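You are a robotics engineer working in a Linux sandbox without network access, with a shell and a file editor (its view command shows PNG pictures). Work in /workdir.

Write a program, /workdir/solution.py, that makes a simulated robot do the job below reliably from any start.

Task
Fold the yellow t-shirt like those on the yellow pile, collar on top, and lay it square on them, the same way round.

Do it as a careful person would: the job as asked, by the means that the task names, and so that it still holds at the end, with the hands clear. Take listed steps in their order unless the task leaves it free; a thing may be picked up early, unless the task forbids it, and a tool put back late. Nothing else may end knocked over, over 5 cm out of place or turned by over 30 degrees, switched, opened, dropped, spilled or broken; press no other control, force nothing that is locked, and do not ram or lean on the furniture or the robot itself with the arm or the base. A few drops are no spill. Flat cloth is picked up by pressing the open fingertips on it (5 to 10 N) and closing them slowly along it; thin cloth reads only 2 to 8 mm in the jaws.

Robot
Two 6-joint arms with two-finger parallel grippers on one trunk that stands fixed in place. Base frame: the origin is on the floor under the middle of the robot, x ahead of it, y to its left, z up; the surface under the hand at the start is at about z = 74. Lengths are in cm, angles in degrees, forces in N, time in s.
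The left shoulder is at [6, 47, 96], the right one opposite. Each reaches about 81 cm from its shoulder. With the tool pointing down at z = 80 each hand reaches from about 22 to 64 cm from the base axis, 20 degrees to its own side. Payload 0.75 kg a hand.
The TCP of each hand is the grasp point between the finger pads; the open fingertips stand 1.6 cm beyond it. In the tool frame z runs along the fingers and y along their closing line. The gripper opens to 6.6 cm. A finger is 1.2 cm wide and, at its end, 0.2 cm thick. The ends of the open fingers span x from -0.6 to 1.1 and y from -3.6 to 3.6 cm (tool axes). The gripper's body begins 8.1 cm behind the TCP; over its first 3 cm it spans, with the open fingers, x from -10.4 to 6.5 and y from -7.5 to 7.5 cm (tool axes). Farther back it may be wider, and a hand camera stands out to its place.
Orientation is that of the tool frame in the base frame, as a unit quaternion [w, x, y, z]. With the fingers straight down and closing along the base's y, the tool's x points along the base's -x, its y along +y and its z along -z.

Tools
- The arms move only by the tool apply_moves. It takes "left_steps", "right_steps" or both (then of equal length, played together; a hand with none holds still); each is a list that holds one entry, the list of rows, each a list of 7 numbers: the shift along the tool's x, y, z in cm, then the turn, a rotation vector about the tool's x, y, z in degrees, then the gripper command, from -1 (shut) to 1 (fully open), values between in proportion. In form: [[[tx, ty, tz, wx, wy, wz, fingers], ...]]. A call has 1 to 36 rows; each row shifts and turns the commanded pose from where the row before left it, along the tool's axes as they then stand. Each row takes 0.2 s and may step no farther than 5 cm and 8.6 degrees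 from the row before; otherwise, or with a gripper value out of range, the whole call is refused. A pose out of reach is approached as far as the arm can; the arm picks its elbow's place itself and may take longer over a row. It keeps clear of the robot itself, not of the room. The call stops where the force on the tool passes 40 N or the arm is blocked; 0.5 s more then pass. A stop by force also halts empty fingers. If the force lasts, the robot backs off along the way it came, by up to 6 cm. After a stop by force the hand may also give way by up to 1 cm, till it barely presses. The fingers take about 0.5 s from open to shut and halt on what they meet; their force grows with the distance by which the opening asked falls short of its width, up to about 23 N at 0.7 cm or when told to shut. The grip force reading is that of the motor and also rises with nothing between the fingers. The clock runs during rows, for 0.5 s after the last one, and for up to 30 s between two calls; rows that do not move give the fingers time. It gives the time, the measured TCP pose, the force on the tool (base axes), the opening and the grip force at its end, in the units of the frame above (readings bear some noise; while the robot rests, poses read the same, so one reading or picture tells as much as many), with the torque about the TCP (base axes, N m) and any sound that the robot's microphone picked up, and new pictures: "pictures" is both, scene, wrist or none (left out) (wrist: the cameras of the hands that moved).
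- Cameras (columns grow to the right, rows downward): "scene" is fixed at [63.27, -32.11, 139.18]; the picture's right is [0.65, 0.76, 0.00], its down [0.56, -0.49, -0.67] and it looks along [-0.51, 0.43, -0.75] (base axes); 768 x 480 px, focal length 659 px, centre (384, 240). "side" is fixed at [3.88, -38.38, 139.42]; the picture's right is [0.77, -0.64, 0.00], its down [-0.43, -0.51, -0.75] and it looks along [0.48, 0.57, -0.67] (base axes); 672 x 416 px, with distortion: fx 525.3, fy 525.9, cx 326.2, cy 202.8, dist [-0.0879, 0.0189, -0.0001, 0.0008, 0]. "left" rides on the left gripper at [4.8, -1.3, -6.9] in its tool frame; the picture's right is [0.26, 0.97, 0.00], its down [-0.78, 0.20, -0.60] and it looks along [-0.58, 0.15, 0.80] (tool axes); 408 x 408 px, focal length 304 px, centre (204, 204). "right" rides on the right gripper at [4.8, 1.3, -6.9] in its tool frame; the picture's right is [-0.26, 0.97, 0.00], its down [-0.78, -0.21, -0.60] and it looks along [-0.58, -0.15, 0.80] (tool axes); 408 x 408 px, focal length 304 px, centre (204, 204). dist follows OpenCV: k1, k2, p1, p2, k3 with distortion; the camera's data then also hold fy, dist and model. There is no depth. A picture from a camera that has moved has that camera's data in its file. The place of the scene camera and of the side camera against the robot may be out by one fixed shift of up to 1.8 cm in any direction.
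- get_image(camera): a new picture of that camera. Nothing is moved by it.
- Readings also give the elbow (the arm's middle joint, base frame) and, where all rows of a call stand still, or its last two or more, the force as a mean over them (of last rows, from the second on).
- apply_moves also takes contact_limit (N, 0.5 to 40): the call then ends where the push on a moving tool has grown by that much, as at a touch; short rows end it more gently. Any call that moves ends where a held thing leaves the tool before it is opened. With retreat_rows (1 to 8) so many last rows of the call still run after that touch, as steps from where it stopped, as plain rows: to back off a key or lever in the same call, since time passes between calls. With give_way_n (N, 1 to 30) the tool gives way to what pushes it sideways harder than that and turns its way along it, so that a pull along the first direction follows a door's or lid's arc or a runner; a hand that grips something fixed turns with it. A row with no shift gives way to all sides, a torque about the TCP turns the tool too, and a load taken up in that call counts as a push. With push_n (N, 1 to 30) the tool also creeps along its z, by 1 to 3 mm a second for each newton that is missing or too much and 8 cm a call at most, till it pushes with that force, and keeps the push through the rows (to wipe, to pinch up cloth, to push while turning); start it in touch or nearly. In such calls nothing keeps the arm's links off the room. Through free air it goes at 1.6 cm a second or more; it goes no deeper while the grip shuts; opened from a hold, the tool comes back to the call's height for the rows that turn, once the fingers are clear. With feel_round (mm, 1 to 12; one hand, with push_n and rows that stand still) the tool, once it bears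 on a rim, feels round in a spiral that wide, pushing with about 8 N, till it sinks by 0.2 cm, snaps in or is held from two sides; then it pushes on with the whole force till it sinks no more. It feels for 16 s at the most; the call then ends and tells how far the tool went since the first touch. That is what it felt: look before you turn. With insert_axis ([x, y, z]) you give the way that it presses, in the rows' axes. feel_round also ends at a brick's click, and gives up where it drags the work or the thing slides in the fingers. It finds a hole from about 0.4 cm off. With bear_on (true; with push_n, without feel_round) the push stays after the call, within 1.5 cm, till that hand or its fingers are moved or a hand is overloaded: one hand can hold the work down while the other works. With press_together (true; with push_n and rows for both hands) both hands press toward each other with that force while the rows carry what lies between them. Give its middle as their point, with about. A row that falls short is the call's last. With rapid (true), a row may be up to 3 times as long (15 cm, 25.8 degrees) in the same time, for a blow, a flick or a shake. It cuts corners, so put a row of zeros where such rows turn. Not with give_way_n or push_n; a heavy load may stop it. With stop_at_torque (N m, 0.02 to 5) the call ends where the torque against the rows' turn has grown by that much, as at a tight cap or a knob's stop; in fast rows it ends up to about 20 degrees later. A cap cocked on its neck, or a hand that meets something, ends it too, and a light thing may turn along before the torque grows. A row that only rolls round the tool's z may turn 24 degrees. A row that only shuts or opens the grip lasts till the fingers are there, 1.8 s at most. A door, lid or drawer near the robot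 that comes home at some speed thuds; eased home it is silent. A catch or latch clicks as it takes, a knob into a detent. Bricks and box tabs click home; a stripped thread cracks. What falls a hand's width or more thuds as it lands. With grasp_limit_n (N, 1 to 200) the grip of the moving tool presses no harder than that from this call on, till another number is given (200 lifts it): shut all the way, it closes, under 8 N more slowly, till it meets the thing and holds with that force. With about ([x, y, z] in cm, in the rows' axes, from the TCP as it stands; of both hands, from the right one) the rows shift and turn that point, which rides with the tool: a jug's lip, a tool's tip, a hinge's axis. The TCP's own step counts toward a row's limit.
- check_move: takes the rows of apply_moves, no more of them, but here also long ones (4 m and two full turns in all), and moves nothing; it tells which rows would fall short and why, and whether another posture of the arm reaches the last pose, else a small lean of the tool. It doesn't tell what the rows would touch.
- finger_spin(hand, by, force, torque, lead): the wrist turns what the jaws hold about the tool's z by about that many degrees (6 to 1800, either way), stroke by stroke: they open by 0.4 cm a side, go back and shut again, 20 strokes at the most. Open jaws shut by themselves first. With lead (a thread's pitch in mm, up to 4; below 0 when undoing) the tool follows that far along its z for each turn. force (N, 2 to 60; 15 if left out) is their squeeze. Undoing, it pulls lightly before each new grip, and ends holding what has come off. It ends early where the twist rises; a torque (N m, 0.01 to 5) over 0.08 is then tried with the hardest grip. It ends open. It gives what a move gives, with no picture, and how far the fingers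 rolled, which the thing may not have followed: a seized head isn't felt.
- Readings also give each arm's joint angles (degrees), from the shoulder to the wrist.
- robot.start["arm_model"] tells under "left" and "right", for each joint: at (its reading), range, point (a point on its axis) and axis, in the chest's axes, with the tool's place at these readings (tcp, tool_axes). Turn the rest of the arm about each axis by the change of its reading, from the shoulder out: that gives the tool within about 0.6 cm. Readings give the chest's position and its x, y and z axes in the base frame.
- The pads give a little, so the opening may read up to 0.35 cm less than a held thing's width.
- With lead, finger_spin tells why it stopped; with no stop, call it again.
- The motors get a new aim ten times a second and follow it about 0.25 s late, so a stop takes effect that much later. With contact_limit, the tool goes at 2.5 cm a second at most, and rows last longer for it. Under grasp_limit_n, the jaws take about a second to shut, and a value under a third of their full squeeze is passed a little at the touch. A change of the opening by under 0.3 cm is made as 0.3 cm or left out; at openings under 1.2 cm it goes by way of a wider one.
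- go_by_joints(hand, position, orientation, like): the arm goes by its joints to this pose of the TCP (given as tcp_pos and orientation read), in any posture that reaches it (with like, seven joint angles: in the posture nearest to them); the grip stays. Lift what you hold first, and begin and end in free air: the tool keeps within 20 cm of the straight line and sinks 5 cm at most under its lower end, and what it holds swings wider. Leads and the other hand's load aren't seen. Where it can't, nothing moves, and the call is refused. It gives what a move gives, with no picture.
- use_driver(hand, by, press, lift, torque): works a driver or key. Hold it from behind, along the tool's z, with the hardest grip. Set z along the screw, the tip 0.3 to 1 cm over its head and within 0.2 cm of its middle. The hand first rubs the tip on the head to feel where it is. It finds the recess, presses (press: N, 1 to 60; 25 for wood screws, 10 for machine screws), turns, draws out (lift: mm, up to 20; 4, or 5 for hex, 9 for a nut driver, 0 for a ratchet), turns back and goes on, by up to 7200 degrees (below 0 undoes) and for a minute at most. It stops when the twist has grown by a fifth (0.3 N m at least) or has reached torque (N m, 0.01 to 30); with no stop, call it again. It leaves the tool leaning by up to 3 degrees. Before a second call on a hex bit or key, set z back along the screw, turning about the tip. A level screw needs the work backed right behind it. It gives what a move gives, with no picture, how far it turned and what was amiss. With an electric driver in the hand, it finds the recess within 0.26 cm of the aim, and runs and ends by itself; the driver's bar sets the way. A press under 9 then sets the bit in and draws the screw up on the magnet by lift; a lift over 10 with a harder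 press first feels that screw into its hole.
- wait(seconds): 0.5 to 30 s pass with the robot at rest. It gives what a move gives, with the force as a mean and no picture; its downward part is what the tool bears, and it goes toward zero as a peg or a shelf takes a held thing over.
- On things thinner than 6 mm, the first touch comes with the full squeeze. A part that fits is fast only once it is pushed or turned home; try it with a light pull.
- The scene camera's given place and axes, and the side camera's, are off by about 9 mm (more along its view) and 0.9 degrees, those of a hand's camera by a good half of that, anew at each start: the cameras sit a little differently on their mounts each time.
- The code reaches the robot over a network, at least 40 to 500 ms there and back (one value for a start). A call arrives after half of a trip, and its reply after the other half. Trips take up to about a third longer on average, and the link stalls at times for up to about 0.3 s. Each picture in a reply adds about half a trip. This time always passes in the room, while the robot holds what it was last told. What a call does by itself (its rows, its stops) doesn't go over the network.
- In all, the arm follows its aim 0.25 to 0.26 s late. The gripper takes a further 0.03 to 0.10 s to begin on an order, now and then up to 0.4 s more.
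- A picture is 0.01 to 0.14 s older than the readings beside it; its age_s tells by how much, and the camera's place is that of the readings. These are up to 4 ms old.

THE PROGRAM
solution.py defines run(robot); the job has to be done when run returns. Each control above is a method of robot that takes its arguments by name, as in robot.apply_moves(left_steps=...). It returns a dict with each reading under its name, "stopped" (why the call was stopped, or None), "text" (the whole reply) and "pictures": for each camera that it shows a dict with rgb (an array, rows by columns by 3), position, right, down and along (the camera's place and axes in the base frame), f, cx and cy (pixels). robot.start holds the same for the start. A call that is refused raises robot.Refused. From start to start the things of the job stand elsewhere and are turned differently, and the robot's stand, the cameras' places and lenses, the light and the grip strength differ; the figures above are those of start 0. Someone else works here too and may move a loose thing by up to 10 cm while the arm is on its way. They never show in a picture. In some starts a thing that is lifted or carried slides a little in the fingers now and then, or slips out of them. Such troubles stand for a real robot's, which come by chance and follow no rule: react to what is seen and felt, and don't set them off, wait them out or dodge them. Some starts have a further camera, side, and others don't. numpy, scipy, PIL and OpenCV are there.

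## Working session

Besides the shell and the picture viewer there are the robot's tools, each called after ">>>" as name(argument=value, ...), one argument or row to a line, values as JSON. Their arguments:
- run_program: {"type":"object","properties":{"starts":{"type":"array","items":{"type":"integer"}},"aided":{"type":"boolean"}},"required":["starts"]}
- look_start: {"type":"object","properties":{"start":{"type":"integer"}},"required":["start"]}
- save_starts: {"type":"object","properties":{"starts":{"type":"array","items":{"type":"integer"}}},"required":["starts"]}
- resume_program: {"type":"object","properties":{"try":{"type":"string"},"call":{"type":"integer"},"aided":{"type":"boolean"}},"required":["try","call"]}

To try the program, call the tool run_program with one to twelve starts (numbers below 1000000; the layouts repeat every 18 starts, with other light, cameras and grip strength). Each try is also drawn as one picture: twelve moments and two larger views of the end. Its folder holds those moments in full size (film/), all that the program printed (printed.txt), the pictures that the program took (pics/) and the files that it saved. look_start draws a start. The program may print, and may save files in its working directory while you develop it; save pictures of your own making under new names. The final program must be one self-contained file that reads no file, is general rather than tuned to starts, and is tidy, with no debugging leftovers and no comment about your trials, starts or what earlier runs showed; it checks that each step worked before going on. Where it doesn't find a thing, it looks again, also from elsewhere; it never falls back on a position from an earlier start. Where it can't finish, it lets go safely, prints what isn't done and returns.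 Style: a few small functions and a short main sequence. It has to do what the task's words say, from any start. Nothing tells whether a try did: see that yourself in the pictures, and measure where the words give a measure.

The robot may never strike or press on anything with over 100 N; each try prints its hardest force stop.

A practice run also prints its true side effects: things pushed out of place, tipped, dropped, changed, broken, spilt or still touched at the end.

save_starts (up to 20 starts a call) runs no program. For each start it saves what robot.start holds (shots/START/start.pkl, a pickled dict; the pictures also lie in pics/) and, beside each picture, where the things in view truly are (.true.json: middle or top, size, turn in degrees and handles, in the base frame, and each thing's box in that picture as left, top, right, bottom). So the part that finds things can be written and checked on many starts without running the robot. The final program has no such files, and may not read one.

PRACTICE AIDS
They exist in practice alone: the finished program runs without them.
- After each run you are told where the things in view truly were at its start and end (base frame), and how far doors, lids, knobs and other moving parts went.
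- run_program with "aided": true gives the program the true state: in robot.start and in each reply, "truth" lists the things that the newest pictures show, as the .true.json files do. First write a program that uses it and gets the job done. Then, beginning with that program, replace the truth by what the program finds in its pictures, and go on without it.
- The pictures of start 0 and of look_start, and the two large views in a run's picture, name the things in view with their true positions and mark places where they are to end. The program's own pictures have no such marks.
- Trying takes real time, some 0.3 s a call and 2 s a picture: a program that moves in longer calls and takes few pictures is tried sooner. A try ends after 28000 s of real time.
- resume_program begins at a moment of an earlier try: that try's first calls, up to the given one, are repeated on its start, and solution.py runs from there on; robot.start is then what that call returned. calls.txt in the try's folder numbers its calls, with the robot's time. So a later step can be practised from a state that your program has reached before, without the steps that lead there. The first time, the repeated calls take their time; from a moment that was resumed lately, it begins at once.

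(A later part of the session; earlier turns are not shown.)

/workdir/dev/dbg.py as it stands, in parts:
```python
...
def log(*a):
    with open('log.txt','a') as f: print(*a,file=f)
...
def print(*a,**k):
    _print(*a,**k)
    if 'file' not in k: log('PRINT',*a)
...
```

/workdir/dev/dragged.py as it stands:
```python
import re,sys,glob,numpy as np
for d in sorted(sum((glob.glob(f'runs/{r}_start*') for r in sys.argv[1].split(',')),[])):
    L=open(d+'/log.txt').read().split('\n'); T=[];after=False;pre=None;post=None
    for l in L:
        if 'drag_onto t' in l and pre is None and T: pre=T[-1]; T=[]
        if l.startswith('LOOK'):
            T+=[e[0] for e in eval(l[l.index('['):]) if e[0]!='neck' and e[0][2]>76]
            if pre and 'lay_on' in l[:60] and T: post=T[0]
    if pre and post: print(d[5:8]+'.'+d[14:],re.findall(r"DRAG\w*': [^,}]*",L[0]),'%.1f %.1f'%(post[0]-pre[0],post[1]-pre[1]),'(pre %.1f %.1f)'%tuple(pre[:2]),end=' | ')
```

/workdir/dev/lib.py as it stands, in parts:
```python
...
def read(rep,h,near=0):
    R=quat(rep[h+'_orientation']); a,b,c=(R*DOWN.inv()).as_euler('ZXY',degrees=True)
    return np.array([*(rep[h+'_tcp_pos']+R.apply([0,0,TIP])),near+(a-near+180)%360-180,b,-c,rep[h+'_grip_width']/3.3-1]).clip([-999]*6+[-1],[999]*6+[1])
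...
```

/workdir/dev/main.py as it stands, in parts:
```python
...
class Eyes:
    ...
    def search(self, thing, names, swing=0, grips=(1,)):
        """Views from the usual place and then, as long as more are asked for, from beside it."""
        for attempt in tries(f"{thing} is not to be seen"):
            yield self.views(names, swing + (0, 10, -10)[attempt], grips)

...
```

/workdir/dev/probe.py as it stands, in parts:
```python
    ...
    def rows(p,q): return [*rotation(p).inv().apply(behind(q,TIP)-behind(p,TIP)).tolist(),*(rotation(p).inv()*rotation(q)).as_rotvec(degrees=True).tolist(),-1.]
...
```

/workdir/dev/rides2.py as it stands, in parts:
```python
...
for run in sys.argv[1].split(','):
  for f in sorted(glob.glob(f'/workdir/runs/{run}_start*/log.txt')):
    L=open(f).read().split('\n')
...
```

View /workdir/runs/024_start16/film.png

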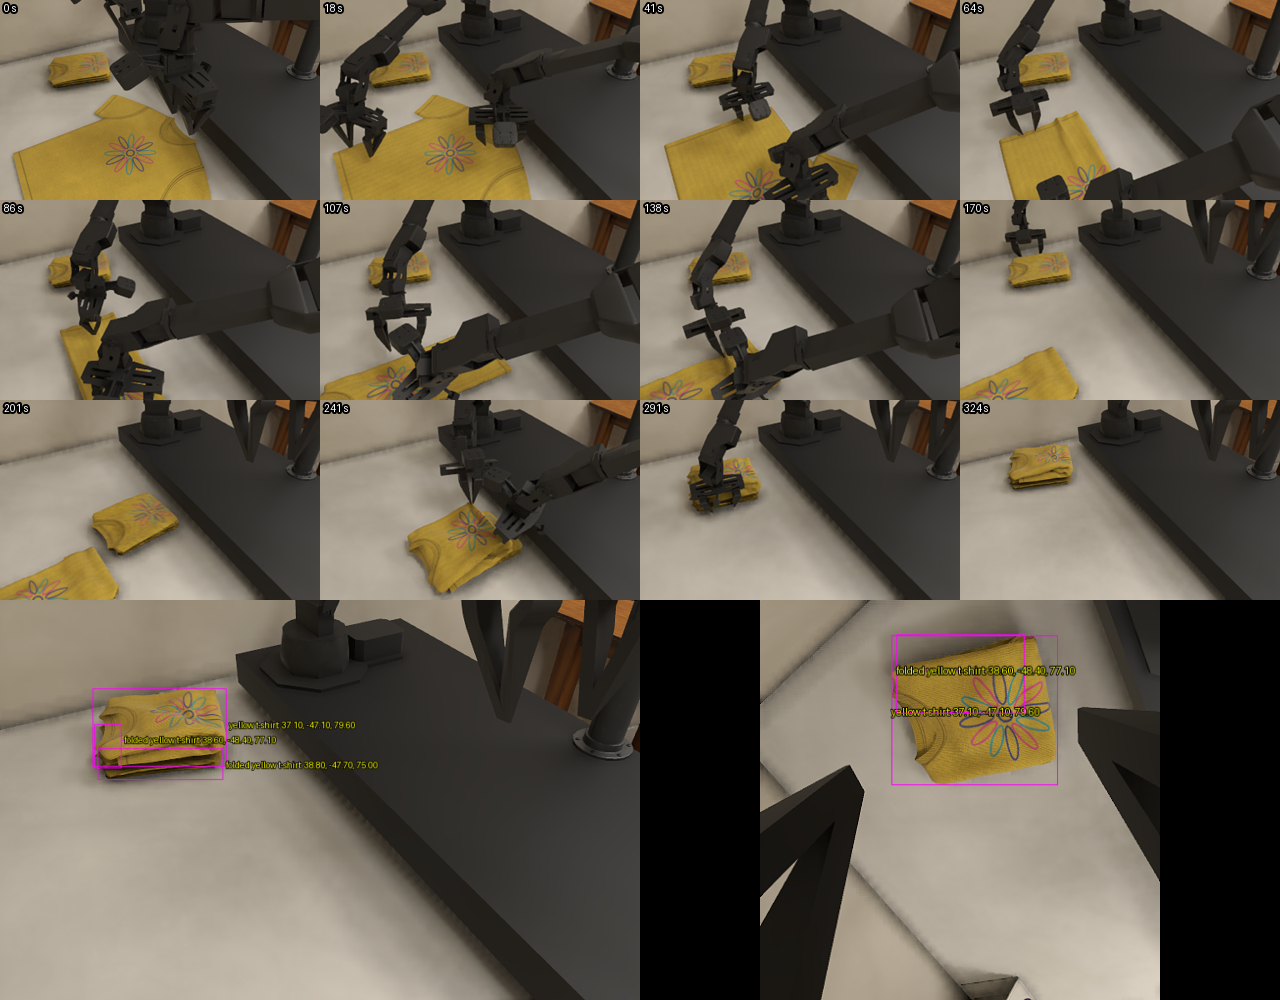

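```bash
cd /workdir; python3 dev/pick.py 025 22,23,24,25,27,19 f2,turn,shove,tuck,laid 1800; cat dev/widths.py | head -30; python3 dev/widths.py 025 18,19,22,23,24,25,26,27,28,29,33,35;  python3 dev/widths.py 024 0,1,2,3,4,11,12,13,14,15,16,17
```

```text
# widths.py run starts: per stage, half widths left/right of the neck line at the shoulder corners, and at the other end
import re,sys,numpy as np
for s in sys.argv[2].split(','):
    L=open(f'runs/{sys.argv[1]}_start{s}/log.txt').read().split('\n'); out={}; after=False
    for l in L:
        after|='drag_onto' in l
        if l.startswith('LOOK'):
            k=[k for k in('fold_sides','make_room','tuck_hem','lay_on','square','put_pile') if k in l[:70]]
            if not k or (k[0]=='lay_on' and not after): continue
            for e in eval(l[l.index('['):]):
                if e[0]=='neck':
                    n=complex(*e[1][:2]); c=sorted((complex(*p[:2]) for p in e[5]),key=lambda p:abs(p-n)); d=(c[0]+c[1]-c[2]-c[3]); d/=abs(d)
                    q=[((p-n)/d).imag for p in c]; out[k[0][:4]]='%.1f/%.1f(%.1f)'%(max(q[:2]),-min(q[:2]),abs(q[2]-q[3]))
    print(s,'  '.join(k+' '+v for k,v in out.items()))
18 fold 8.6/8.8(17.7)  make 8.6/8.6(18.6)  tuck 8.5/8.5(17.6)  lay_ 10.6/9.9(17.6)  squa 10.6/9.9(17.6)  put_ 10.6/10.0(17.3)
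19 fold 7.2/8.5(17.1)  make 7.1/8.4(18.3)  tuck 7.0/8.3(16.8)  lay_ 10.9/9.5(18.3)  squa 10.8/10.7(18.3)  put_ 9.5/9.6(18.1)
22 fold 12.5/8.0(16.7)  make 12.5/7.8(17.6)  tuck 12.6/7.8(16.9)  lay_ 14.1/8.7(19.9)  squa 13.9/7.7(20.0)  put_ 14.0/7.6(19.7)
23 fold 9.8/8.6(17.8)  make 9.9/8.6(18.9)  tuck 9.9/8.5(18.0)  lay_ 12.9/8.6(18.9)  squa 12.8/8.8(18.9)  put_ 12.8/8.8(19.1)
24 fold 7.8/8.8(16.4)  make 7.9/8.9(17.0)  tuck 7.9/8.7(17.2)  lay_ 12.3/9.7(18.6)  squa 12.2/9.4(18.6)  put_ 11.4/9.5(18.4)
25 fold 7.0/9.5(18.8)  make 7.8/9.8(20.5)  tuck 7.8/9.7(19.4)  lay_ 12.8/9.4(18.7)  squa 12.8/9.1(18.7)  put_ 13.3/9.2(18.5)
26 fold 8.0/8.0(17.1)  make 8.0/8.0(18.0)  tuck 8.0/8.0(17.7)  lay_ 10.1/8.8(18.3)  squa 10.0/8.7(18.4)  put_ 10.1/8.7(17.8)
27 fold 8.8/9.7(17.8)  make 8.9/9.6(19.5)  tuck 8.8/9.7(19.0)  lay_ 13.7/10.6(19.5)  squa 13.5/10.7(19.6)  put_ 12.0/9.1(19.2)
28 fold 7.1/8.9(16.6)  make 7.8/9.1(17.6)  tuck 7.8/9.1(16.1)  lay_ 8.5/11.2(18.5)  squa 6.6/11.2(18.6)  put_ 6.9/11.4(18.5)
29 fold 7.7/8.7(17.4)  make 7.8/8.7(19.1)  tuck 7.8/8.8(19.3)  lay_ 9.0/9.0(19.7)  squa 8.9/8.9(19.7)  put_ 8.8/9.0(18.5)
33 fold 8.6/8.9(16.6)  make 8.9/8.9(17.0)  tuck 8.8/9.0(16.0)  lay_ 8.7/9.0(17.3)  squa 8.7/9.0(17.3)  put_ 8.8/9.0(17.2)
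35 fold 8.7/8.7(16.9)  make 9.0/8.8(17.0)  tuck 8.5/8.6(15.2)  lay_ 11.5/8.9(16.9)  squa 11.5/8.9(16.9)  put_ 11.1/8.8(16.0)
0 fold 8.0/8.2(15.6)  make 7.9/8.5(17.4)  tuck 7.9/8.5(16.0)  lay_ 11.2/8.3(16.2)  put_ 11.2/8.2(16.2)
1 fold 7.1/8.3(16.3)  make 7.8/8.4(16.4)  tuck 7.8/8.4(15.9)  lay_ 10.6/8.9(17.4)  put_ 10.8/9.1(17.1)
2 fold 7.7/8.6(17.1)  make 7.9/8.8(18.2)  tuck 7.8/8.7(17.4)  lay_ 10.1/8.9(17.7)  put_ 10.2/8.9(17.5)
3 fold 7.5/8.6(16.7)  make 7.7/8.8(18.2)  tuck 7.7/8.6(16.7)  lay_ 10.7/8.9(17.1)  put_ 10.7/8.8(17.0)
4 fold 7.8/8.6(17.0)  make 7.9/8.8(18.1)  tuck 7.8/8.9(17.8)  lay_ 9.7/9.4(17.3)  put_ 8.9/9.4(17.2)
11 fold 7.2/8.5(16.3)  make 8.0/8.9(16.9)  tuck 8.0/8.9(17.1)  lay_ 11.6/9.6(18.4)  put_ 10.6/9.6(18.3)
12 fold 8.3/7.6(15.9)  make 8.6/7.7(16.2)  tuck 8.5/7.7(15.2)  lay_ 10.7/7.7(16.0)  put_ 10.7/7.7(15.8)
13 fold 9.2/8.4(17.8)  make 8.8/8.7(19.0)  tuck 9.3/8.8(18.4)  lay_ 9.9/9.8(18.3)  put_ 9.8/9.8(17.8)
14 fold 7.5/8.4(17.7)  make 7.8/8.7(18.3)  tuck 7.7/8.6(16.9)  lay_ 9.8/8.7(16.4)  put_ 9.8/8.6(16.4)
15 fold 7.7/8.6(16.2)  make 5.5/8.8(16.8)  tuck 7.9/8.7(15.8)  lay_ 9.8/9.1(17.2)  put_ 8.9/9.1(16.0)
16 fold 7.1/8.3(16.4)  make 7.2/8.6(17.5)  tuck 7.1/8.5(16.9)  lay_ 10.1/8.5(18.2)  put_ 9.9/8.5(17.1)
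17 fold 5.3/9.6(14.4)  make 5.3/10.0(15.6)  tuck 5.4/9.7(15.1)  lay_ 8.5/10.5(16.0)  put_ 8.8/10.4(15.1)
```

View /tmp/a.png

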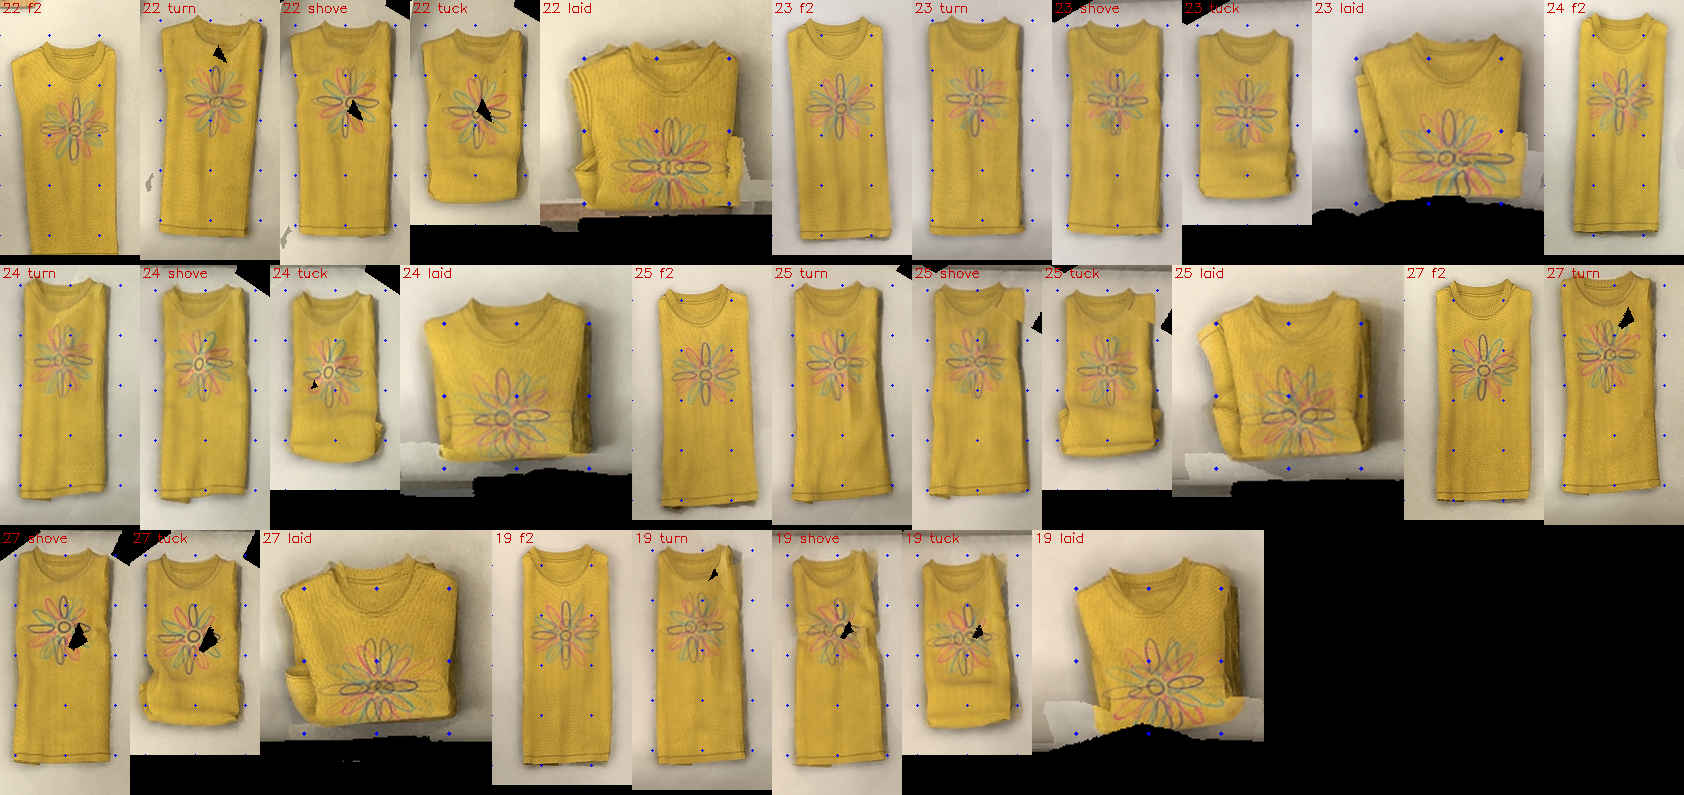

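```bash
cd /workdir; S=$(ls -d runs/022* | sed 's/.*start//' | sort -n | tr '\n' ',' | sed 's/,$//'); grep -h VARIANT $(for s in $(echo $S | tr ',' ' '); do echo runs/022_start$s/log.txt; done) | cut -c1-150; python3 dev/pick.py 022 $S tuck,laid 1900; python3 dev/widths.py 022 $S | cut -c1-3,44-110; python3 dev/dragged.py 022; sed -n '/^def drag_onto/,/^# ---/p' runs/022_start${S%%,*}/solution.py
```

```text
VARIANT 2 {'DRAG_H': 7, 'SQUARE': 8.8}
VARIANT 4 {'SQUARE': 8.0}
VARIANT 5 {'DRAG_H': 4.5, 'RISE': [(2, 5, 10)]}
VARIANT 6 {'DRAG_H': 4.5}
VARIANT 8 {'SQUARE': 8.8}
VARIANT 10 {'DRAG_H': 7}
VARIANT 11 {'DRAG_H': 7}
VARIANT 12 {'DRAG_H': 7}
VARIANT 14 {'DRAG_H': 4.5}
VARIANT 15 {'DRAG_H': 4.5}
VARIANT 16 {'SQUARE': 8.8}
VARIANT 17 {'DRAG_H': 7, 'RISE': [(2, 5, 10)], 'SQUARE': 8.0}
2 fuck 8.4/7.7(17.2)  lay_ 9.9/7.4(17.7)  squa 10.0/7.4(17.8)
4 fuck 7.8/8.6(16.5)  lay_ 10.8/9.6(17.4)  squa 11.4/7.8(17.2)
5 fuck 7.5/8.5(15.9)  lay_ 9.4/8.8(16.7)  put_ 9.2/8.7(16.5)
6 fuck 7.8/7.7(17.2)  lay_ 9.1/8.5(17.5)  put_ 9.0/8.7(17.0)
8 fuck 8.0/9.7(16.4)  lay_ 8.4/10.7(18.5)  squa 8.0/10.6(18.5)  put_ 7
10 tuck 7.6/9.6(17.5)  lay_ 8.7/9.8(17.0)  put_ 7.9/9.8(16.1)
11 tuck 7.7/8.7(21.1)  lay_ 8.4/6.4(16.5)  put_ 8.8/6.2(14.5)
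12 tuck 9.4/6.3(14.0)  lay_ 11.4/6.5(17.3)  put_ 11.3/6.5(17.3)
14 tuck 5.3/7.9(14.0)  lay_ 8.9/7.6(17.2)  put_ 9.5/7.6(17.1)
15 tuck 8.3/8.6(16.4)  lay_ 8.7/8.5(17.4)  put_ 6.5/1.8(17.1)
16 tuck 7.1/8.4(20.6)  lay_ 10.3/8.5(16.8)  squa 9.6/8.4(16.8)
17 tuck 7.6/9.6(13.3)  lay_ 8.4/9.5(17.5)  squa 6.9/9.2(17.5)  put_ 7.
022.10 ["DRAG_H': 7"] -3.0 10.1 (pre 32.0 -10.3) | 022.12 ["DRAG_H': 7"] -2.0 -0.4 (pre 33.0 -2.9) | 022.14 ["DRAG_H': 4.5"] -2.6 -0.9 (pre 31.9 -1.3) | 022.16 [] -1.1 0.0 (pre 31.0 -1.6) | 022.17 ["DRAG_H': 7"] -2.6 16.3 (pre 31.5 -15.9) | 022.2 ["DRAG_H': 7"] -3.4 -0.4 (pre 32.3 -1.0) | 022.4 [] -0.2 0.0 (pre 32.0 1.1) | 022.5 ["DRAG_H': 4.5"] -3.2 7.4 (pre 32.1 -7.0) | 022.6 ["DRAG_H': 4.5"] -3.0 -0.5 (pre 31.9 -0.7) | 022.8 [] -1.1 5.8 (pre 33.1 -5.2) | def drag_onto(arms, strip, way, pile):
    """Take the strip by its middle, roll that over the tucked end and draw it across the pile, collar trailing."""
    line, crest = strip.across(MIDDLE), Crest(arms, strip.width, SPLAY)
    pile = Frame(pile.world(1j * BIAS), pile.direction)
    crest.take(line, DRAG_OPENING)
    crest.follow(line, TABLE, [(way * (unit(a).real - 1), min(1.5 + way * unit(a).imag, DRAG_H + 4.2), -15) for a in (12, 35, 60)], step=1.6, **SNAP)
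    end = END + max(0, 22 - min(p[X] for p in crest.poses(pile, END, PILE_TOP).values()))
    crest.follow(pile, PILE_TOP, [(12, DRAG_H, -15), (5, DRAG_H, -10), (end + 0.7 * (DRAG_H - 2.4), DRAG_H, 0)], step=1.6, **SNAP)
    crest.follow(pile, PILE_TOP, [(end, 2.4, 12)], step=1.4, hold=1, **SNAP)
    crest.release(pile, PILE_TOP, end, 2.4, 12, 0)


# ---------------------------------------------------------------- sliding the pile
```

View /tmp/a.png

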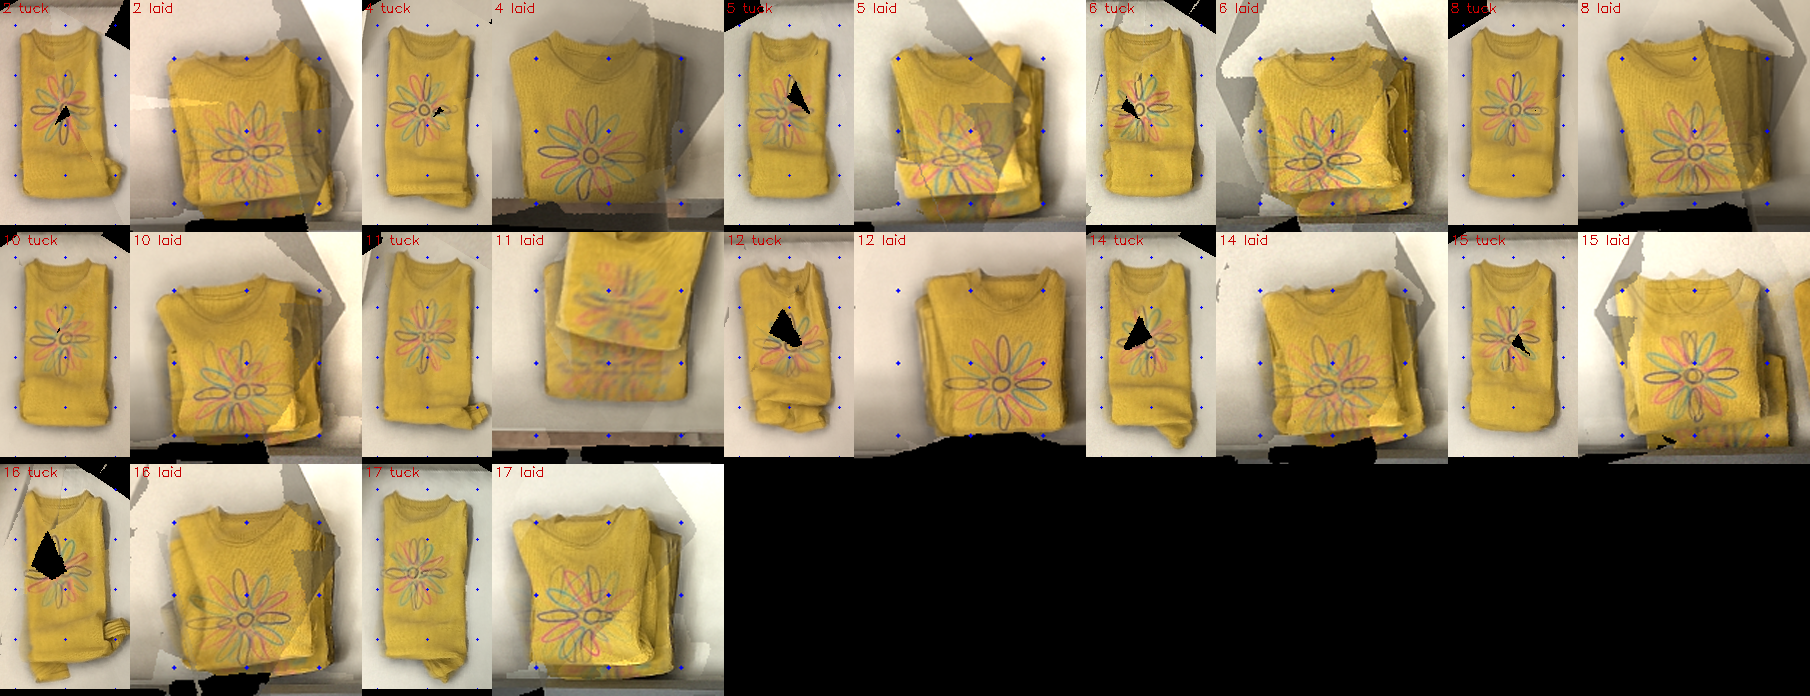

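```bash
cd /workdir; cat > dev/fold1.py <<'E'
# fold1.py runs: shoulder half width on the first folded side after fold 1 and fold 2, from the profile and the true neck
import re,sys,glob,numpy as np
for run in sys.argv[1].split(','):
  for f in sorted(glob.glob(f'/workdir/runs/{run}_start*/log.txt'),key=lambda f:int(re.search(r'start(\d+)',f)[1])):
    L=open(f).read().split('\n'); out=[]; neck=None; fit=None
    for i,l in enumerate(L):
        if l.startswith('PINCH') and len(out)<6 and 'fold_side' in L[i-1]: out.append('/'.join(re.findall(r'[\d.]+',l)))
        if l.startswith('LOOK'):
            st='fold_sides' in l[:60]
            for e in eval(l[l.index('['):]):
                if e[0]=='neck': neck=complex(*e[1][:2])
        if l.startswith('PROF') and st:
            o=complex(l.split()[1]); lo=np.array(re.search(r'lo \[([^\]]*)',l)[1].split(),float); hi=np.array(re.search(r'hi \[([^\]]*)',l)[1].split(),float)
            d=o.real-neck.real
            out.append('lo'+str(np.round(-(lo+d),1)[[0,1,3,5,6]])+(' hi'+str(np.round(hi+d,1)[[0,1,3,5,6]]) if hi.max()<16 else ''))
    print(run[1:],re.search(r'start(\d+)',f)[1],*out)
E
python3 dev/fold1.py 024,025 | sed 's/  */ /g'
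```

```text
24 0 0.59/0.7 lo[6.8 6.6 6.1 5.3 5.1] 0.35/0.7 lo[8. 8. 7.5 7.3 7. ] hi[9. 9. 9. 9. 9.2]
24 1 0.32/0.32 lo[6. 6. 6.2 6.2 6.2] 0.3/0.3 lo[7.2 7.2 7.4 7.4 7.2] hi[9.6 9.3 9.6 9.3 9.3]
24 2 0.31/0.33 lo[7.2 7.5 7.5 7.2 7. ] 0.27/0.34 lo[8.4 7.9 7.9 7.9 7.6] hi[8.1 8.1 8.9 9.4 9.6]
24 3 0.33/0.26 lo[6.7 7. 7. 6.7 6.5] 0.31/0.2 0.29 lo[7.4 7.4 7.9 8.6 8.9] hi[8.4 8.1 7.6 7.6 7.9]
24 4 0.31/0.34 lo[6.4 6.7 7.4 8.2 8.4] 0.34/0.31 lo[7.3 7.6 8.3 8.8 9.1] hi[9.4 9.4 8.4 7.9 7.7]
24 11 0.3/0.33 lo[6.4 6.7 6.7 6.9 6.9] 0.28/0.17 0.35 lo[7.2 7.4 6.9 7.2 7.2] hi[8.8 8.8 9.3 9.3 9.3]
24 12 0.58/0.34 lo[7.8 7.8 7.5 7.8 7.5] 0.27/0.34 lo[8.6 8.4 7.9 7.9 8.1] hi[7.4 7.4 7.6 7.9 7.9]
24 13 0.33/0.33 lo[7.6 7.6 7.3 6.6 6.6] 0.33/0.33 lo[9.1 8.9 9.1 9.4 9.1] hi[8.6 8.4 8.6 8.4 8.4]
24 14 0.3/0.61 lo[6.5 6.5 6.5 6.2 6.2] 0.57/0.34 lo[7.1 6.9 6.6 6.6 6.6] hi[8.6 8.4 8.9 9.1 9.6]
24 15 0.33/0.39 lo[6.8 6.8 6.8 6.3 6.3] 0.33/0.41 lo[7.8 7.5 7.3 7.8 8. ] hi[8. 8. 8.2 8. 8. ]
24 16 0.3/0.33 lo[6.4 6.7 7.2 7.7 7.4] 0.3/0.35 lo[7.4 7.4 7.7 7.7 7.9] hi[8.8 8.6 8.8 8.8 8.8]
24 17 0.69/0.69 lo[5.9 5.9 5.9 5.9 5.6] 0.62/0.3 lo[6.1 5.9 5.9 5.9 5.4] hi[9.9 9.4 9.1 8.4 8.6]
25 18 0.63/0.63 lo[7. 7. 6.5 6.5 6.5] 0.63/0.27 lo[8.2 7.9 7.7 7.7 7.9] hi[9.6 9.3 9.3 9.3 9.3]
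25 19 0.49/0.55 lo[6.1 6.4 6.4 6.1 5.9] 0.32/0.26 lo[7.5 7.5 7.5 7.5 7.8] hi[9. 9.2 9.7 9.7 9.7]
25 22 0.34/0.39 lo[11.5 10.7 9. 8.2 7.7] 0.31/0.34 lo[12.4 11.6 10.1 9.1 8.9] hi[8.1 8.1 8.1 8.1 8.4]
25 23 0.34/0.38 lo[9.2 9. 8. 7.7 7.2] 0.34/0.38 lo[10.2 9.7 8.7 8.2 7.9] hi[8.1 8.3 8.6 9.3 9.6]
25 24 0.3/0.38 lo[6.1 6.6 7.4 8.1 8.4] 0.27/0.23 0.3 lo[7.5 7.8 8. 8.5 8.8] hi[9. 8.7 8.5 8. 7.7]
25 25 0.31/0.35 lo[6.3 6.3 6.3 6. 5.8] 0.32/0.32 lo[7.4 6.9 6.4 6.4 6.4] hi[ 9.8 10.1 10.8 11.3 11.3]
25 26 0.32/0.34 lo[6.4 6.9 7.7 7.9 8.2] 0.27/0.31 lo[7.8 8.3 8.8 9.8 9.8] hi[8.9 8.7 8.2 7.4 7.2]
25 27 0.33/0.3 lo[6.3 6.6 6.3 6.3 6.3] 0.33/0.33 lo[7.9 7.9 7.4 7.6 7.9] hi[10.6 10.4 10.6 10.6 10.4]
25 28 0.32/0.32 lo[5.9 6.2 6.2 6.7 6.7] 0.32/0.29 lo[7.4 7.6 7.6 7.9 7.9] hi[9.1 8.9 8.9 8.9 8.9]
25 29 0.32/0.59 lo[6.1 6.4 6.9 7.4 7.4] hi[16.4 19.6 16.4 16.1 16.1] 0.6/0.59 lo[6.9 6.9 7.4 7.9 7.9] hi[9.6 9.6 9.6 9.6 9.4]
25 33 0.32/0.4 lo[7.5 7.8 7.8 7.8 8. ] 0.32/0.58 lo[8.1 7.9 7.9 8.4 8.9] hi[9.1 8.9 8.4 7.6 7.4]
25 35 0.31/0.34 lo[7.1 7.1 6.6 6.4 6.4] 0.31/0.27 lo[8.3 8.1 8.1 7.8 7.6] hi[8.7 8.4 8.2 7.7 7.9]
```

```bash
cd /workdir; for s in 22 23; do grep -n -m14 -E 'fold_side|^FIT|^CALIB|^TURN' runs/025_start$s/log.txt | cut -c1-200 | sed 's/  */ /g' >/dev/null; awk '/turn_collar/{exit} {print}' runs/025_start$s/log.txt | grep -E '^FIT|^CALIB|fold_sides/fold_side (t|.*release)|LOOK.*(cross|fold)|shut_on' | cut -c1-170 | sed 's/  */ /g; s/fold_sides.//' | head -14; echo; done; python3 dev/pick.py 025 22,23,24,25 spin,f1 1500
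```

```text
CALIB 0.45 [ 0.1 0.3 0.3 -0.8 -0.2 3.2] [ 0.1 -0.8 0.6 -0.2 -2.1 -2.7] [-0.2 0.5 0.1 -0.3 -0.3 3.1]
LOOK 3 call 11 turn_crosswise/cloth [('neck', [45.8, 17.2, 74.2], 'own', [[29.3, -25.1, 74.2], [62.5, -23.1, 74.3], [67.8, 12.5, 74.2], [21.1, 7.4, 74.2]], 'cor', [[62.5,
FIT turn_crosswise/locate 41.0+17.8j -82.4 misfit 1.98 from 43.4+17.1j -85.0
 14 fold_side/pinch/shut_on t=40 l [ 34.6 12.7 74.9 -78.6 -1.5 -11.3 0. ] off [ 0.1 -0.4 -0.6 -0.3 0.2 1.1] F [ 0.3 -0.2 15.7] w 3.3 
 14 fold_side/pinch/shut_on t=40 r [ 38.4 -24.2 74.9 94.1 0.1 -10.3 0. ] off [ 0.5 0.1 -0.6 0.3 -1.2 0.6] F [-1.6 0.2 16.8] w 3.25 
 15 fold_side/pinch/shut_on t=48 l [ 34.7 12.4 74.3 -78.9 -1.2 -10.1 -1. ] off [-0. 0. 0. 0.1 -0.1 -0.1] F [-0.3 -0.2 8.6] w 0.34 
 15 fold_side/pinch/shut_on t=48 r [ 38.9 -24. 74.3 94.3 -1. -9.7 -1. ] off [-0. -0.1 -0. -0. 0.1 -0.2] F [-0.3 0.5 10. ] w 0.39 
 16 fold_side t=54 l [ 33. 13. 75.3 -78.4 13.2 -10.9 -1. ] off [-0.2 0.5 -0.5 -0.1 0.1 -0.9] F [-1.3 2.8 1.9] w 0.34 
 16 fold_side t=54 r [ 37. -24.9 75.3 93.9 -14.1 -9.7 -1. ] off [-0.4 -0.1 -0.3 0.1 0.4 -0.3] F [-1.8 -1.1 1.8] w 0.36 
LOOK 4 call 19 cloth [('neck', [42.5, 17.3, 74.2], 'own', [[43.1, -24.0, 74.2], [58.7, -25.9, 74.2], [67.5, 8.8, 74.3], [41.8, 11.7, 74.1]], 'cor', [[58.7, -25
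FIT locate_by_half 41.1+17.3j -88.5 misfit 0.59 from 40.2+16.2j -82.4
 22 fold_side/pinch/shut_on t=66 l [ 51.1 13.4 74.9 -85.5 -3.2 14.1 0. ] off [-0. 0.1 -0.5 0.2 0. -0.1] F [-3.5 2.6 10.4] w 3.33 
 22 fold_side/pinch/shut_on t=66 r [ 50.7 -23.7 74.9 88.4 1.6 14.1 0. ] off [-0.1 -0.1 -0.5 -0.3 0.4 0.1] F [-3.5 -2.1 10.2] w 3.3 
 23 fold_side/pinch/shut_on t=70 l [ 51. 13.5 74.4 -85.3 -3.2 14. -1. ] off [ 0.2 -0.1 0. -0.1 0.2 0.5] F [-0.6 2.1 9.2] w 0.31 

CALIB 0.44 [ 0.4 -0.1 -0. 0.1 -2.5 -0.1] [ 0. -0.3 0.6 1.2 1.1 -2.4] [-0.4 0.4 -0.2 0.6 -2.1 -0.2]
LOOK 3 call 11 turn_crosswise/cloth [('neck', [45.5, 23.0, 74.2], 'own', [[28.0, -19.6, 74.2], [61.3, -19.7, 74.2], [69.6, 15.0, 74.2], [20.4, 14.4, 74.2]], 'cor', [[61.3
FIT turn_crosswise/locate 43.2+23.2j -87.0 misfit 0.95 from 44.7+23.4j -90.0
 14 fold_side/pinch/shut_on t=43 l [ 36.4 18.7 74.9 -84.6 1.1 -9.2 0. ] off [ 0.2 -0.1 -0.7 -0. 0.2 0.5] F [-3.1 1.3 12.8] w 3.34 
 14 fold_side/pinch/shut_on t=43 r [ 37.3 -18.5 74.9 92. 1.8 -10.6 0. ] off [ 0.3 0.5 -0.6 0.4 -0.7 1.2] F [-1.4 0. 15.1] w 3.35 
 15 fold_side/pinch/shut_on t=46 l [ 36.6 18.6 74.2 -84.6 1.3 -8.8 -1. ] off [ 0.1 0. 0. -0.2 0.4 -0.1] F [-0.4 0.7 5.9] w 0.34 
 15 fold_side/pinch/shut_on t=46 r [ 37.6 -18. 74.3 92.4 1.2 -9.4 -1. ] off [ 0. -0.1 -0. -0.2 -0.1 -0.4] F [-0.2 1.2 7.6] w 0.38 
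 16 fold_side t=53 l [ 34.9 19.1 75.3 -84.5 14.8 -8.4 -1. ] off [-0.3 -0.1 -0.2 -0.3 -0.3 -0.1] F [-1.6 2. 1.1] w 0.32 
 16 fold_side t=53 r [ 35.8 -19.1 75.3 91.9 -12.7 -11. -1. ] off [-0.6 -0.2 -0.1 0.4 0.2 -0.2] F [-2.1 -1.8 1.8] w 0.36 
LOOK 4 call 19 cloth [('neck', [42.0, 21.9, 74.2], 'own', [[41.5, -19.8, 74.2], [57.3, -21.3, 74.2], [67.0, 13.1, 74.2], [48.0, 14.4, 74.1]], 'cor', [[57.3, -2
FIT locate_by_half 40.8+22.3j -89.4 misfit 0.72 from 40.2+22.4j -87.0
 22 fold_side/pinch/shut_on t=67 l [ 50.8 18.3 74.9 -86.6 0.3 14.2 0. ] off [-0.1 0.2 -0.5 0.6 -0.3 0.1] F [-1.9 2.9 9.6] w 3.3 
 22 fold_side/pinch/shut_on t=67 r [ 49.9 -18.9 74.9 90.4 2.1 14.5 0. ] off [ 0. -0.3 -0.4 -0.3 0.1 0.2] F [-3.6 -3.3 8.9] w 3.28 
 23 fold_side/pinch/shut_on t=70 l [ 50.7 18.4 74.4 -86.1 -0. 14.3 -1. ] off [ 0.1 -0.2 -0. -0.1 0.2 0.2] F [-3.3 2.2 8.6] w 0.34 
```

View /tmp/a.png

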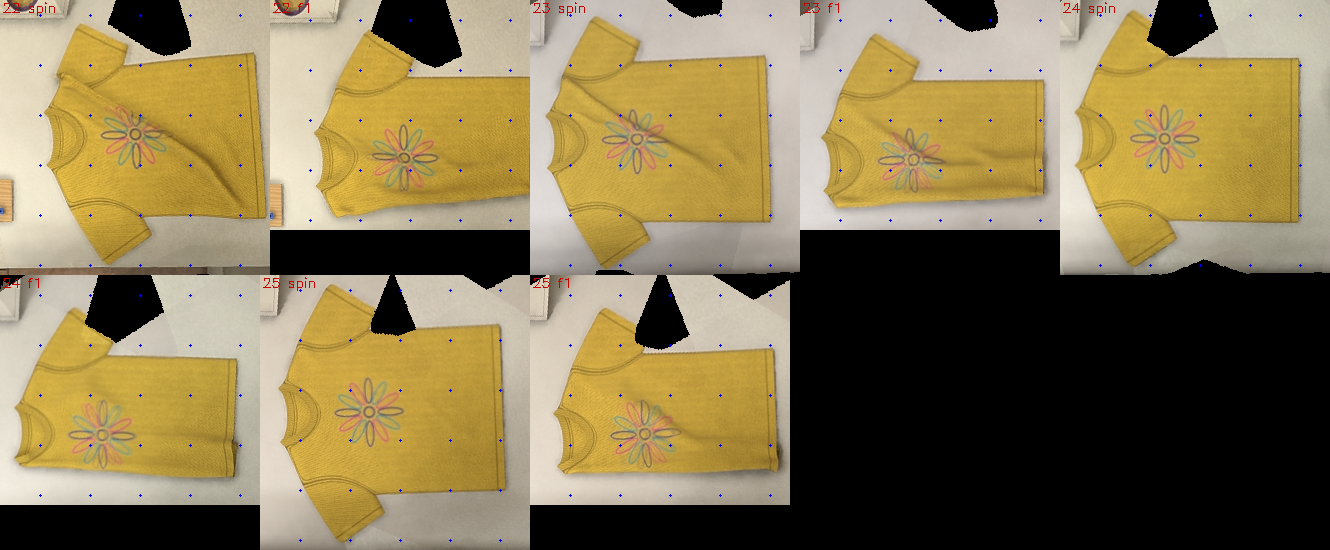

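```bash
cd /workdir; cat > dev/spins.py <<'E'
# spins.py runs: first turn: misfit, neck error, end-of-slide offsets and forces
import re,sys,glob,numpy as np
for run in sys.argv[1].split(','):
  for f in sorted(glob.glob(f'/workdir/runs/{run}_start*/log.txt'),key=lambda f:int(re.search(r'start(\d+)',f)[1])):
    L=open(f).read().split('\n'); rows=[]; neck=None
    for l in L:
        m=re.search(r'turn_crosswise/turn_cloth/slide t=\d+ ([lr]) \[([^\]]*)\] off \[([^\]]*)\] F \[([^\]]*)\]',l)
        if m: rows.append([np.array(x.split(),float) for x in m.groups()[1:]])
        if l.startswith('LOOK'):
            for e in eval(l[l.index('['):]):
                if e[0]=='neck': neck=complex(*e[1][:2])
        if l.startswith('FIT turn_crosswise'):
            w=l.split(); a,b,c,d=rows[0],rows[1],rows[-2],rows[-1]
            z=lambda r:complex(*(r[0][:2]+r[1][:2])); 
            print(run[1:],re.search(r'start(\d+)',f)[1],'mis',w[5],'err',(f'{complex(w[2])-neck:.1f}' if neck else ''),'dist+%.1f'%(abs(z(c)-z(d))-abs(z(a)-z(b))),'Fz %.0f %.0f > %.0f %.0f'%(a[2][2],b[2][2],c[2][2],d[2][2]),'z %.1f %.1f > %.1f %.1f'%tuple(r[0][2]+r[1][2] for r in(a,b,c,d)),'yaw %.0f %.0f'%(c[0][3]-a[0][3],d[0][3]-b[0][3]),'lean %.0f %.0f > %.0f %.0f'%tuple(r[0][5] for r in(a,b,c,d))); rows=[]
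E
python3 dev/spins.py 022,024,025
```

```text
22 2 mis 0.58 err -0.8-0.4j dist+0.3 Fz 2 6 > 5 7 z 74.3 74.5 > 74.3 74.2 yaw -94 -92 lean -2 26 > 1 3
22 4 mis 2.02 err 0.4-0.5j dist+-0.2 Fz 1 7 > 6 10 z 74.4 74.4 > 74.3 74.2 yaw -93 -93 lean 1 19 > -2 0
22 5 mis 0.66 err -0.7-0.2j dist+0.4 Fz 3 6 > 5 8 z 74.3 74.5 > 74.2 74.3 yaw -94 -94 lean -0 24 > 1 -0
22 6 mis 0.49 err 0.3+0.0j dist+0.2 Fz 4 3 > 6 9 z 74.2 74.1 > 74.2 74.2 yaw -93 -93 lean 0 26 > 0 2
22 8 mis 1.39 err -0.9+0.3j dist+-0.2 Fz 7 6 > 7 8 z 74.2 74.5 > 74.2 74.3 yaw -92 -93 lean 2 25 > -1 -0
22 10 mis 0.63 err 0.4-0.2j dist+0.4 Fz 1 7 > 6 8 z 74.3 74.6 > 74.2 74.2 yaw -92 -92 lean 1 26 > -1 1
22 11 mis 1.22 err 0.5-1.0j dist+0.2 Fz 2 3 > 5 10 z 74.3 74.5 > 74.3 74.2 yaw -92 -92 lean 2 20 > 0 1
22 12 mis 0.80 err -1.9+0.1j dist+0.1 Fz 8 10 > 8 9 z 74.5 75.1 > 74.5 74.5 yaw -95 -96 lean -4 27 > 4 -3
22 14 mis 0.58 err -0.2-0.3j dist+0.2 Fz 6 7 > 6 8 z 74.4 74.5 > 74.4 74.2 yaw -94 -93 lean -2 26 > 1 0
22 15 mis 0.48 err -0.6-0.8j dist+0.2 Fz 4 7 > 4 10 z 74.2 74.6 > 74.3 74.3 yaw -94 -95 lean -0 26 > 0 -1
22 16 mis 0.71 err 0.0-0.4j dist+0.1 Fz 8 6 > 11 9 z 74.6 74.5 > 74.5 74.3 yaw -94 -92 lean -3 16 > 1 2
22 17 mis 0.55 err 0.2-1.1j dist+-0.2 Fz 6 9 > 8 10 z 74.4 74.9 > 74.3 74.4 yaw -93 -93 lean -0 22 > -1 -2
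24 0 mis 0.68 err -0.7+0.1j dist+-0.2 Fz 2 7 > 5 8 z 74.3 74.6 > 74.2 74.3 yaw -93 -94 lean 2 13 > 1 -1
24 1 mis 0.56 err -0.1+0.4j dist+0.3 Fz 4 8 > 5 8 z 74.3 74.8 > 74.3 74.3 yaw -94 -93 lean -1 27 > -0 -0
24 2 mis 0.61 err -0.6-0.4j dist+0.3 Fz 3 6 > 6 7 z 74.3 74.5 > 74.3 74.2 yaw -94 -92 lean -2 24 > 1 3
24 3 mis 0.75 err -0.8+0.0j dist+-0.1 Fz 10 6 > 8 10 z 74.5 74.5 > 74.4 74.3 yaw -94 -94 lean -3 15 > 2 -2
24 4 mis 0.73 err 0.3-0.4j dist+-0.1 Fz 2 7 > 6 9 z 74.4 74.4 > 74.3 74.2 yaw -93 -93 lean 1 20 > -2 0
24 11 mis 1.20 err 0.5-0.9j dist+0.2 Fz 3 6 > 5 8 z 74.2 74.5 > 74.3 74.2 yaw -93 -92 lean 1 20 > 1 1
24 12 mis 0.64 err -1.6+0.0j dist+-0.3 Fz 9 9 > 7 9 z 74.4 75.1 > 74.4 74.4 yaw -95 -96 lean -4 27 > 4 -3
24 13 mis 0.95 err -1.5+0.6j dist+-0.4 Fz 7 7 > 6 8 z 74.4 74.6 > 74.3 74.2 yaw -94 -94 lean -1 26 > 0 -0
24 14 mis 0.57 err -0.2-0.3j dist+0.2 Fz 5 7 > 7 8 z 74.4 74.6 > 74.4 74.2 yaw -94 -93 lean -2 26 > 1 0
24 15 mis 0.45 err -0.6-0.7j dist+0.2 Fz 4 8 > 4 8 z 74.2 74.7 > 74.3 74.3 yaw -94 -95 lean -0 26 > 0 -1
24 16 mis 0.77 err 0.0-0.4j dist+0.2 Fz 8 5 > 9 10 z 74.6 74.5 > 74.5 74.3 yaw -94 -92 lean -3 16 > 1 2
24 17 mis 0.60 err 0.2-1.1j dist+-0.2 Fz 6 8 > 7 10 z 74.4 74.9 > 74.3 74.4 yaw -93 -93 lean -0 22 > -1 -2
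25 18 mis 0.85 err -0.7-0.1j dist+0.0 Fz 2 9 > 4 10 z 74.4 74.5 > 74.2 74.3 yaw -92 -93 lean 2 14 > 1 -1
25 19 mis 0.43 err -0.3-1.2j dist+0.2 Fz 8 8 > 8 8 z 74.3 74.9 > 74.3 74.3 yaw -94 -93 lean -1 31 > 1 -0
25 22 mis 1.98 err -4.8+0.6j dist+-0.4 Fz 5 4 > 6 10 z 74.3 74.5 > 74.3 74.2 yaw -94 -94 lean -0 21 > -2 -0
25 23 mis 0.95 err -2.3+0.2j dist+-0.3 Fz 5 7 > 7 8 z 74.3 74.6 > 74.2 74.3 yaw -95 -96 lean -0 26 > 1 -1
25 24 mis 0.51 err 0.2-0.4j dist+0.6 Fz 3 2 > 4 9 z 74.3 74.2 > 74.2 74.2 yaw -93 -92 lean 1 25 > 0 3
25 25 mis 0.49 err 0.0+0.3j dist+0.4 Fz 7 8 > 7 8 z 74.3 74.8 > 74.3 74.2 yaw -92 -90 lean 0 28 > -0 4
25 26 mis 0.59 err 0.2-1.2j dist+-0.1 Fz 3 3 > 5 10 z 74.2 74.6 > 74.2 74.3 yaw -92 -93 lean 2 23 > -1 -1
25 27 mis 1.00 err -0.2+0.6j dist+-0.1 Fz 2 5 > 6 10 z 74.2 74.6 > 74.2 74.2 yaw -91 -92 lean 4 27 > -2 2
25 28 mis 0.97 err 0.3-1.0j dist+0.2 Fz 4 7 > 6 8 z 74.2 74.6 > 74.2 74.2 yaw -92 -93 lean 1 25 > -1 -0
25 29 mis 0.92 err 0.5-0.4j dist+0.1 Fz 2 7 > 4 8 z 74.3 74.4 > 74.3 74.2 yaw -92 -91 lean 1 22 > -1 2
25 33 mis 1.08 err -1.4-0.5j dist+0.3 Fz 3 8 > 5 8 z 74.2 74.6 > 74.2 74.4 yaw -93 -93 lean 0 23 > -0 -1
25 35 mis 0.92 err -1.1-0.2j dist+0.1 Fz 6 9 > 4 10 z 74.4 74.8 > 74.3 74.3 yaw -93 -94 lean -1 17 > -0 -2
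```

```bash
cd /workdir; cat dev/off.py; ls runs/025_start22/pics | head -12
```

```text
import sys,json,glob,re,cv2,numpy as np,importlib.util,os
sp=importlib.util.spec_from_file_location('s','/workdir/solution.py'); m=importlib.util.module_from_spec(sp); sp.loader.exec_module(m)
def pic(f):
    d=json.load(open(f[:-4]+'.json')); d={k:(np.array(v) if isinstance(v,list) else v) for k,v in d.items()}; d['rgb']=cv2.imread(f)[:,:,::-1].copy(); return d
def looks(run):
    "list of {name:picture} for wrist looks"
    out={}
    for f in sorted(glob.glob(f'/workdir/runs/{run}/pics/*_left.png')+glob.glob(f'/workdir/runs/{run}/pics/*_right.png'),key=os.path.basename):
        n=int(os.path.basename(f)[:3]); p=pic(f)
        if n==0: continue
        name='left' if f.endswith('left.png') else ('pile' if p['position'][1]<-38 else 'right')
        out.setdefault(n,{})[name]=p
    return list(out.values())
def calib(run):
    L=looks(run); P={**L[0],**L[1]}; V=[m.View(P[k],np.zeros(6)) for k in('pile','left','right')]; fit=m.calibrate(V)
    E=dict(zip(('pile','left','right'),[v.error for v in V])); return [V]+[[m.View(p,E[k]) for k,p in l.items()] for l in L[2:]],fit
000_left.json
000_left.png
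000_right.json
000_right.png
000_scene.json
000_scene.png
000_side.json
000_side.png
002_right.json
002_right.png
005_left.json
005_left.png
```

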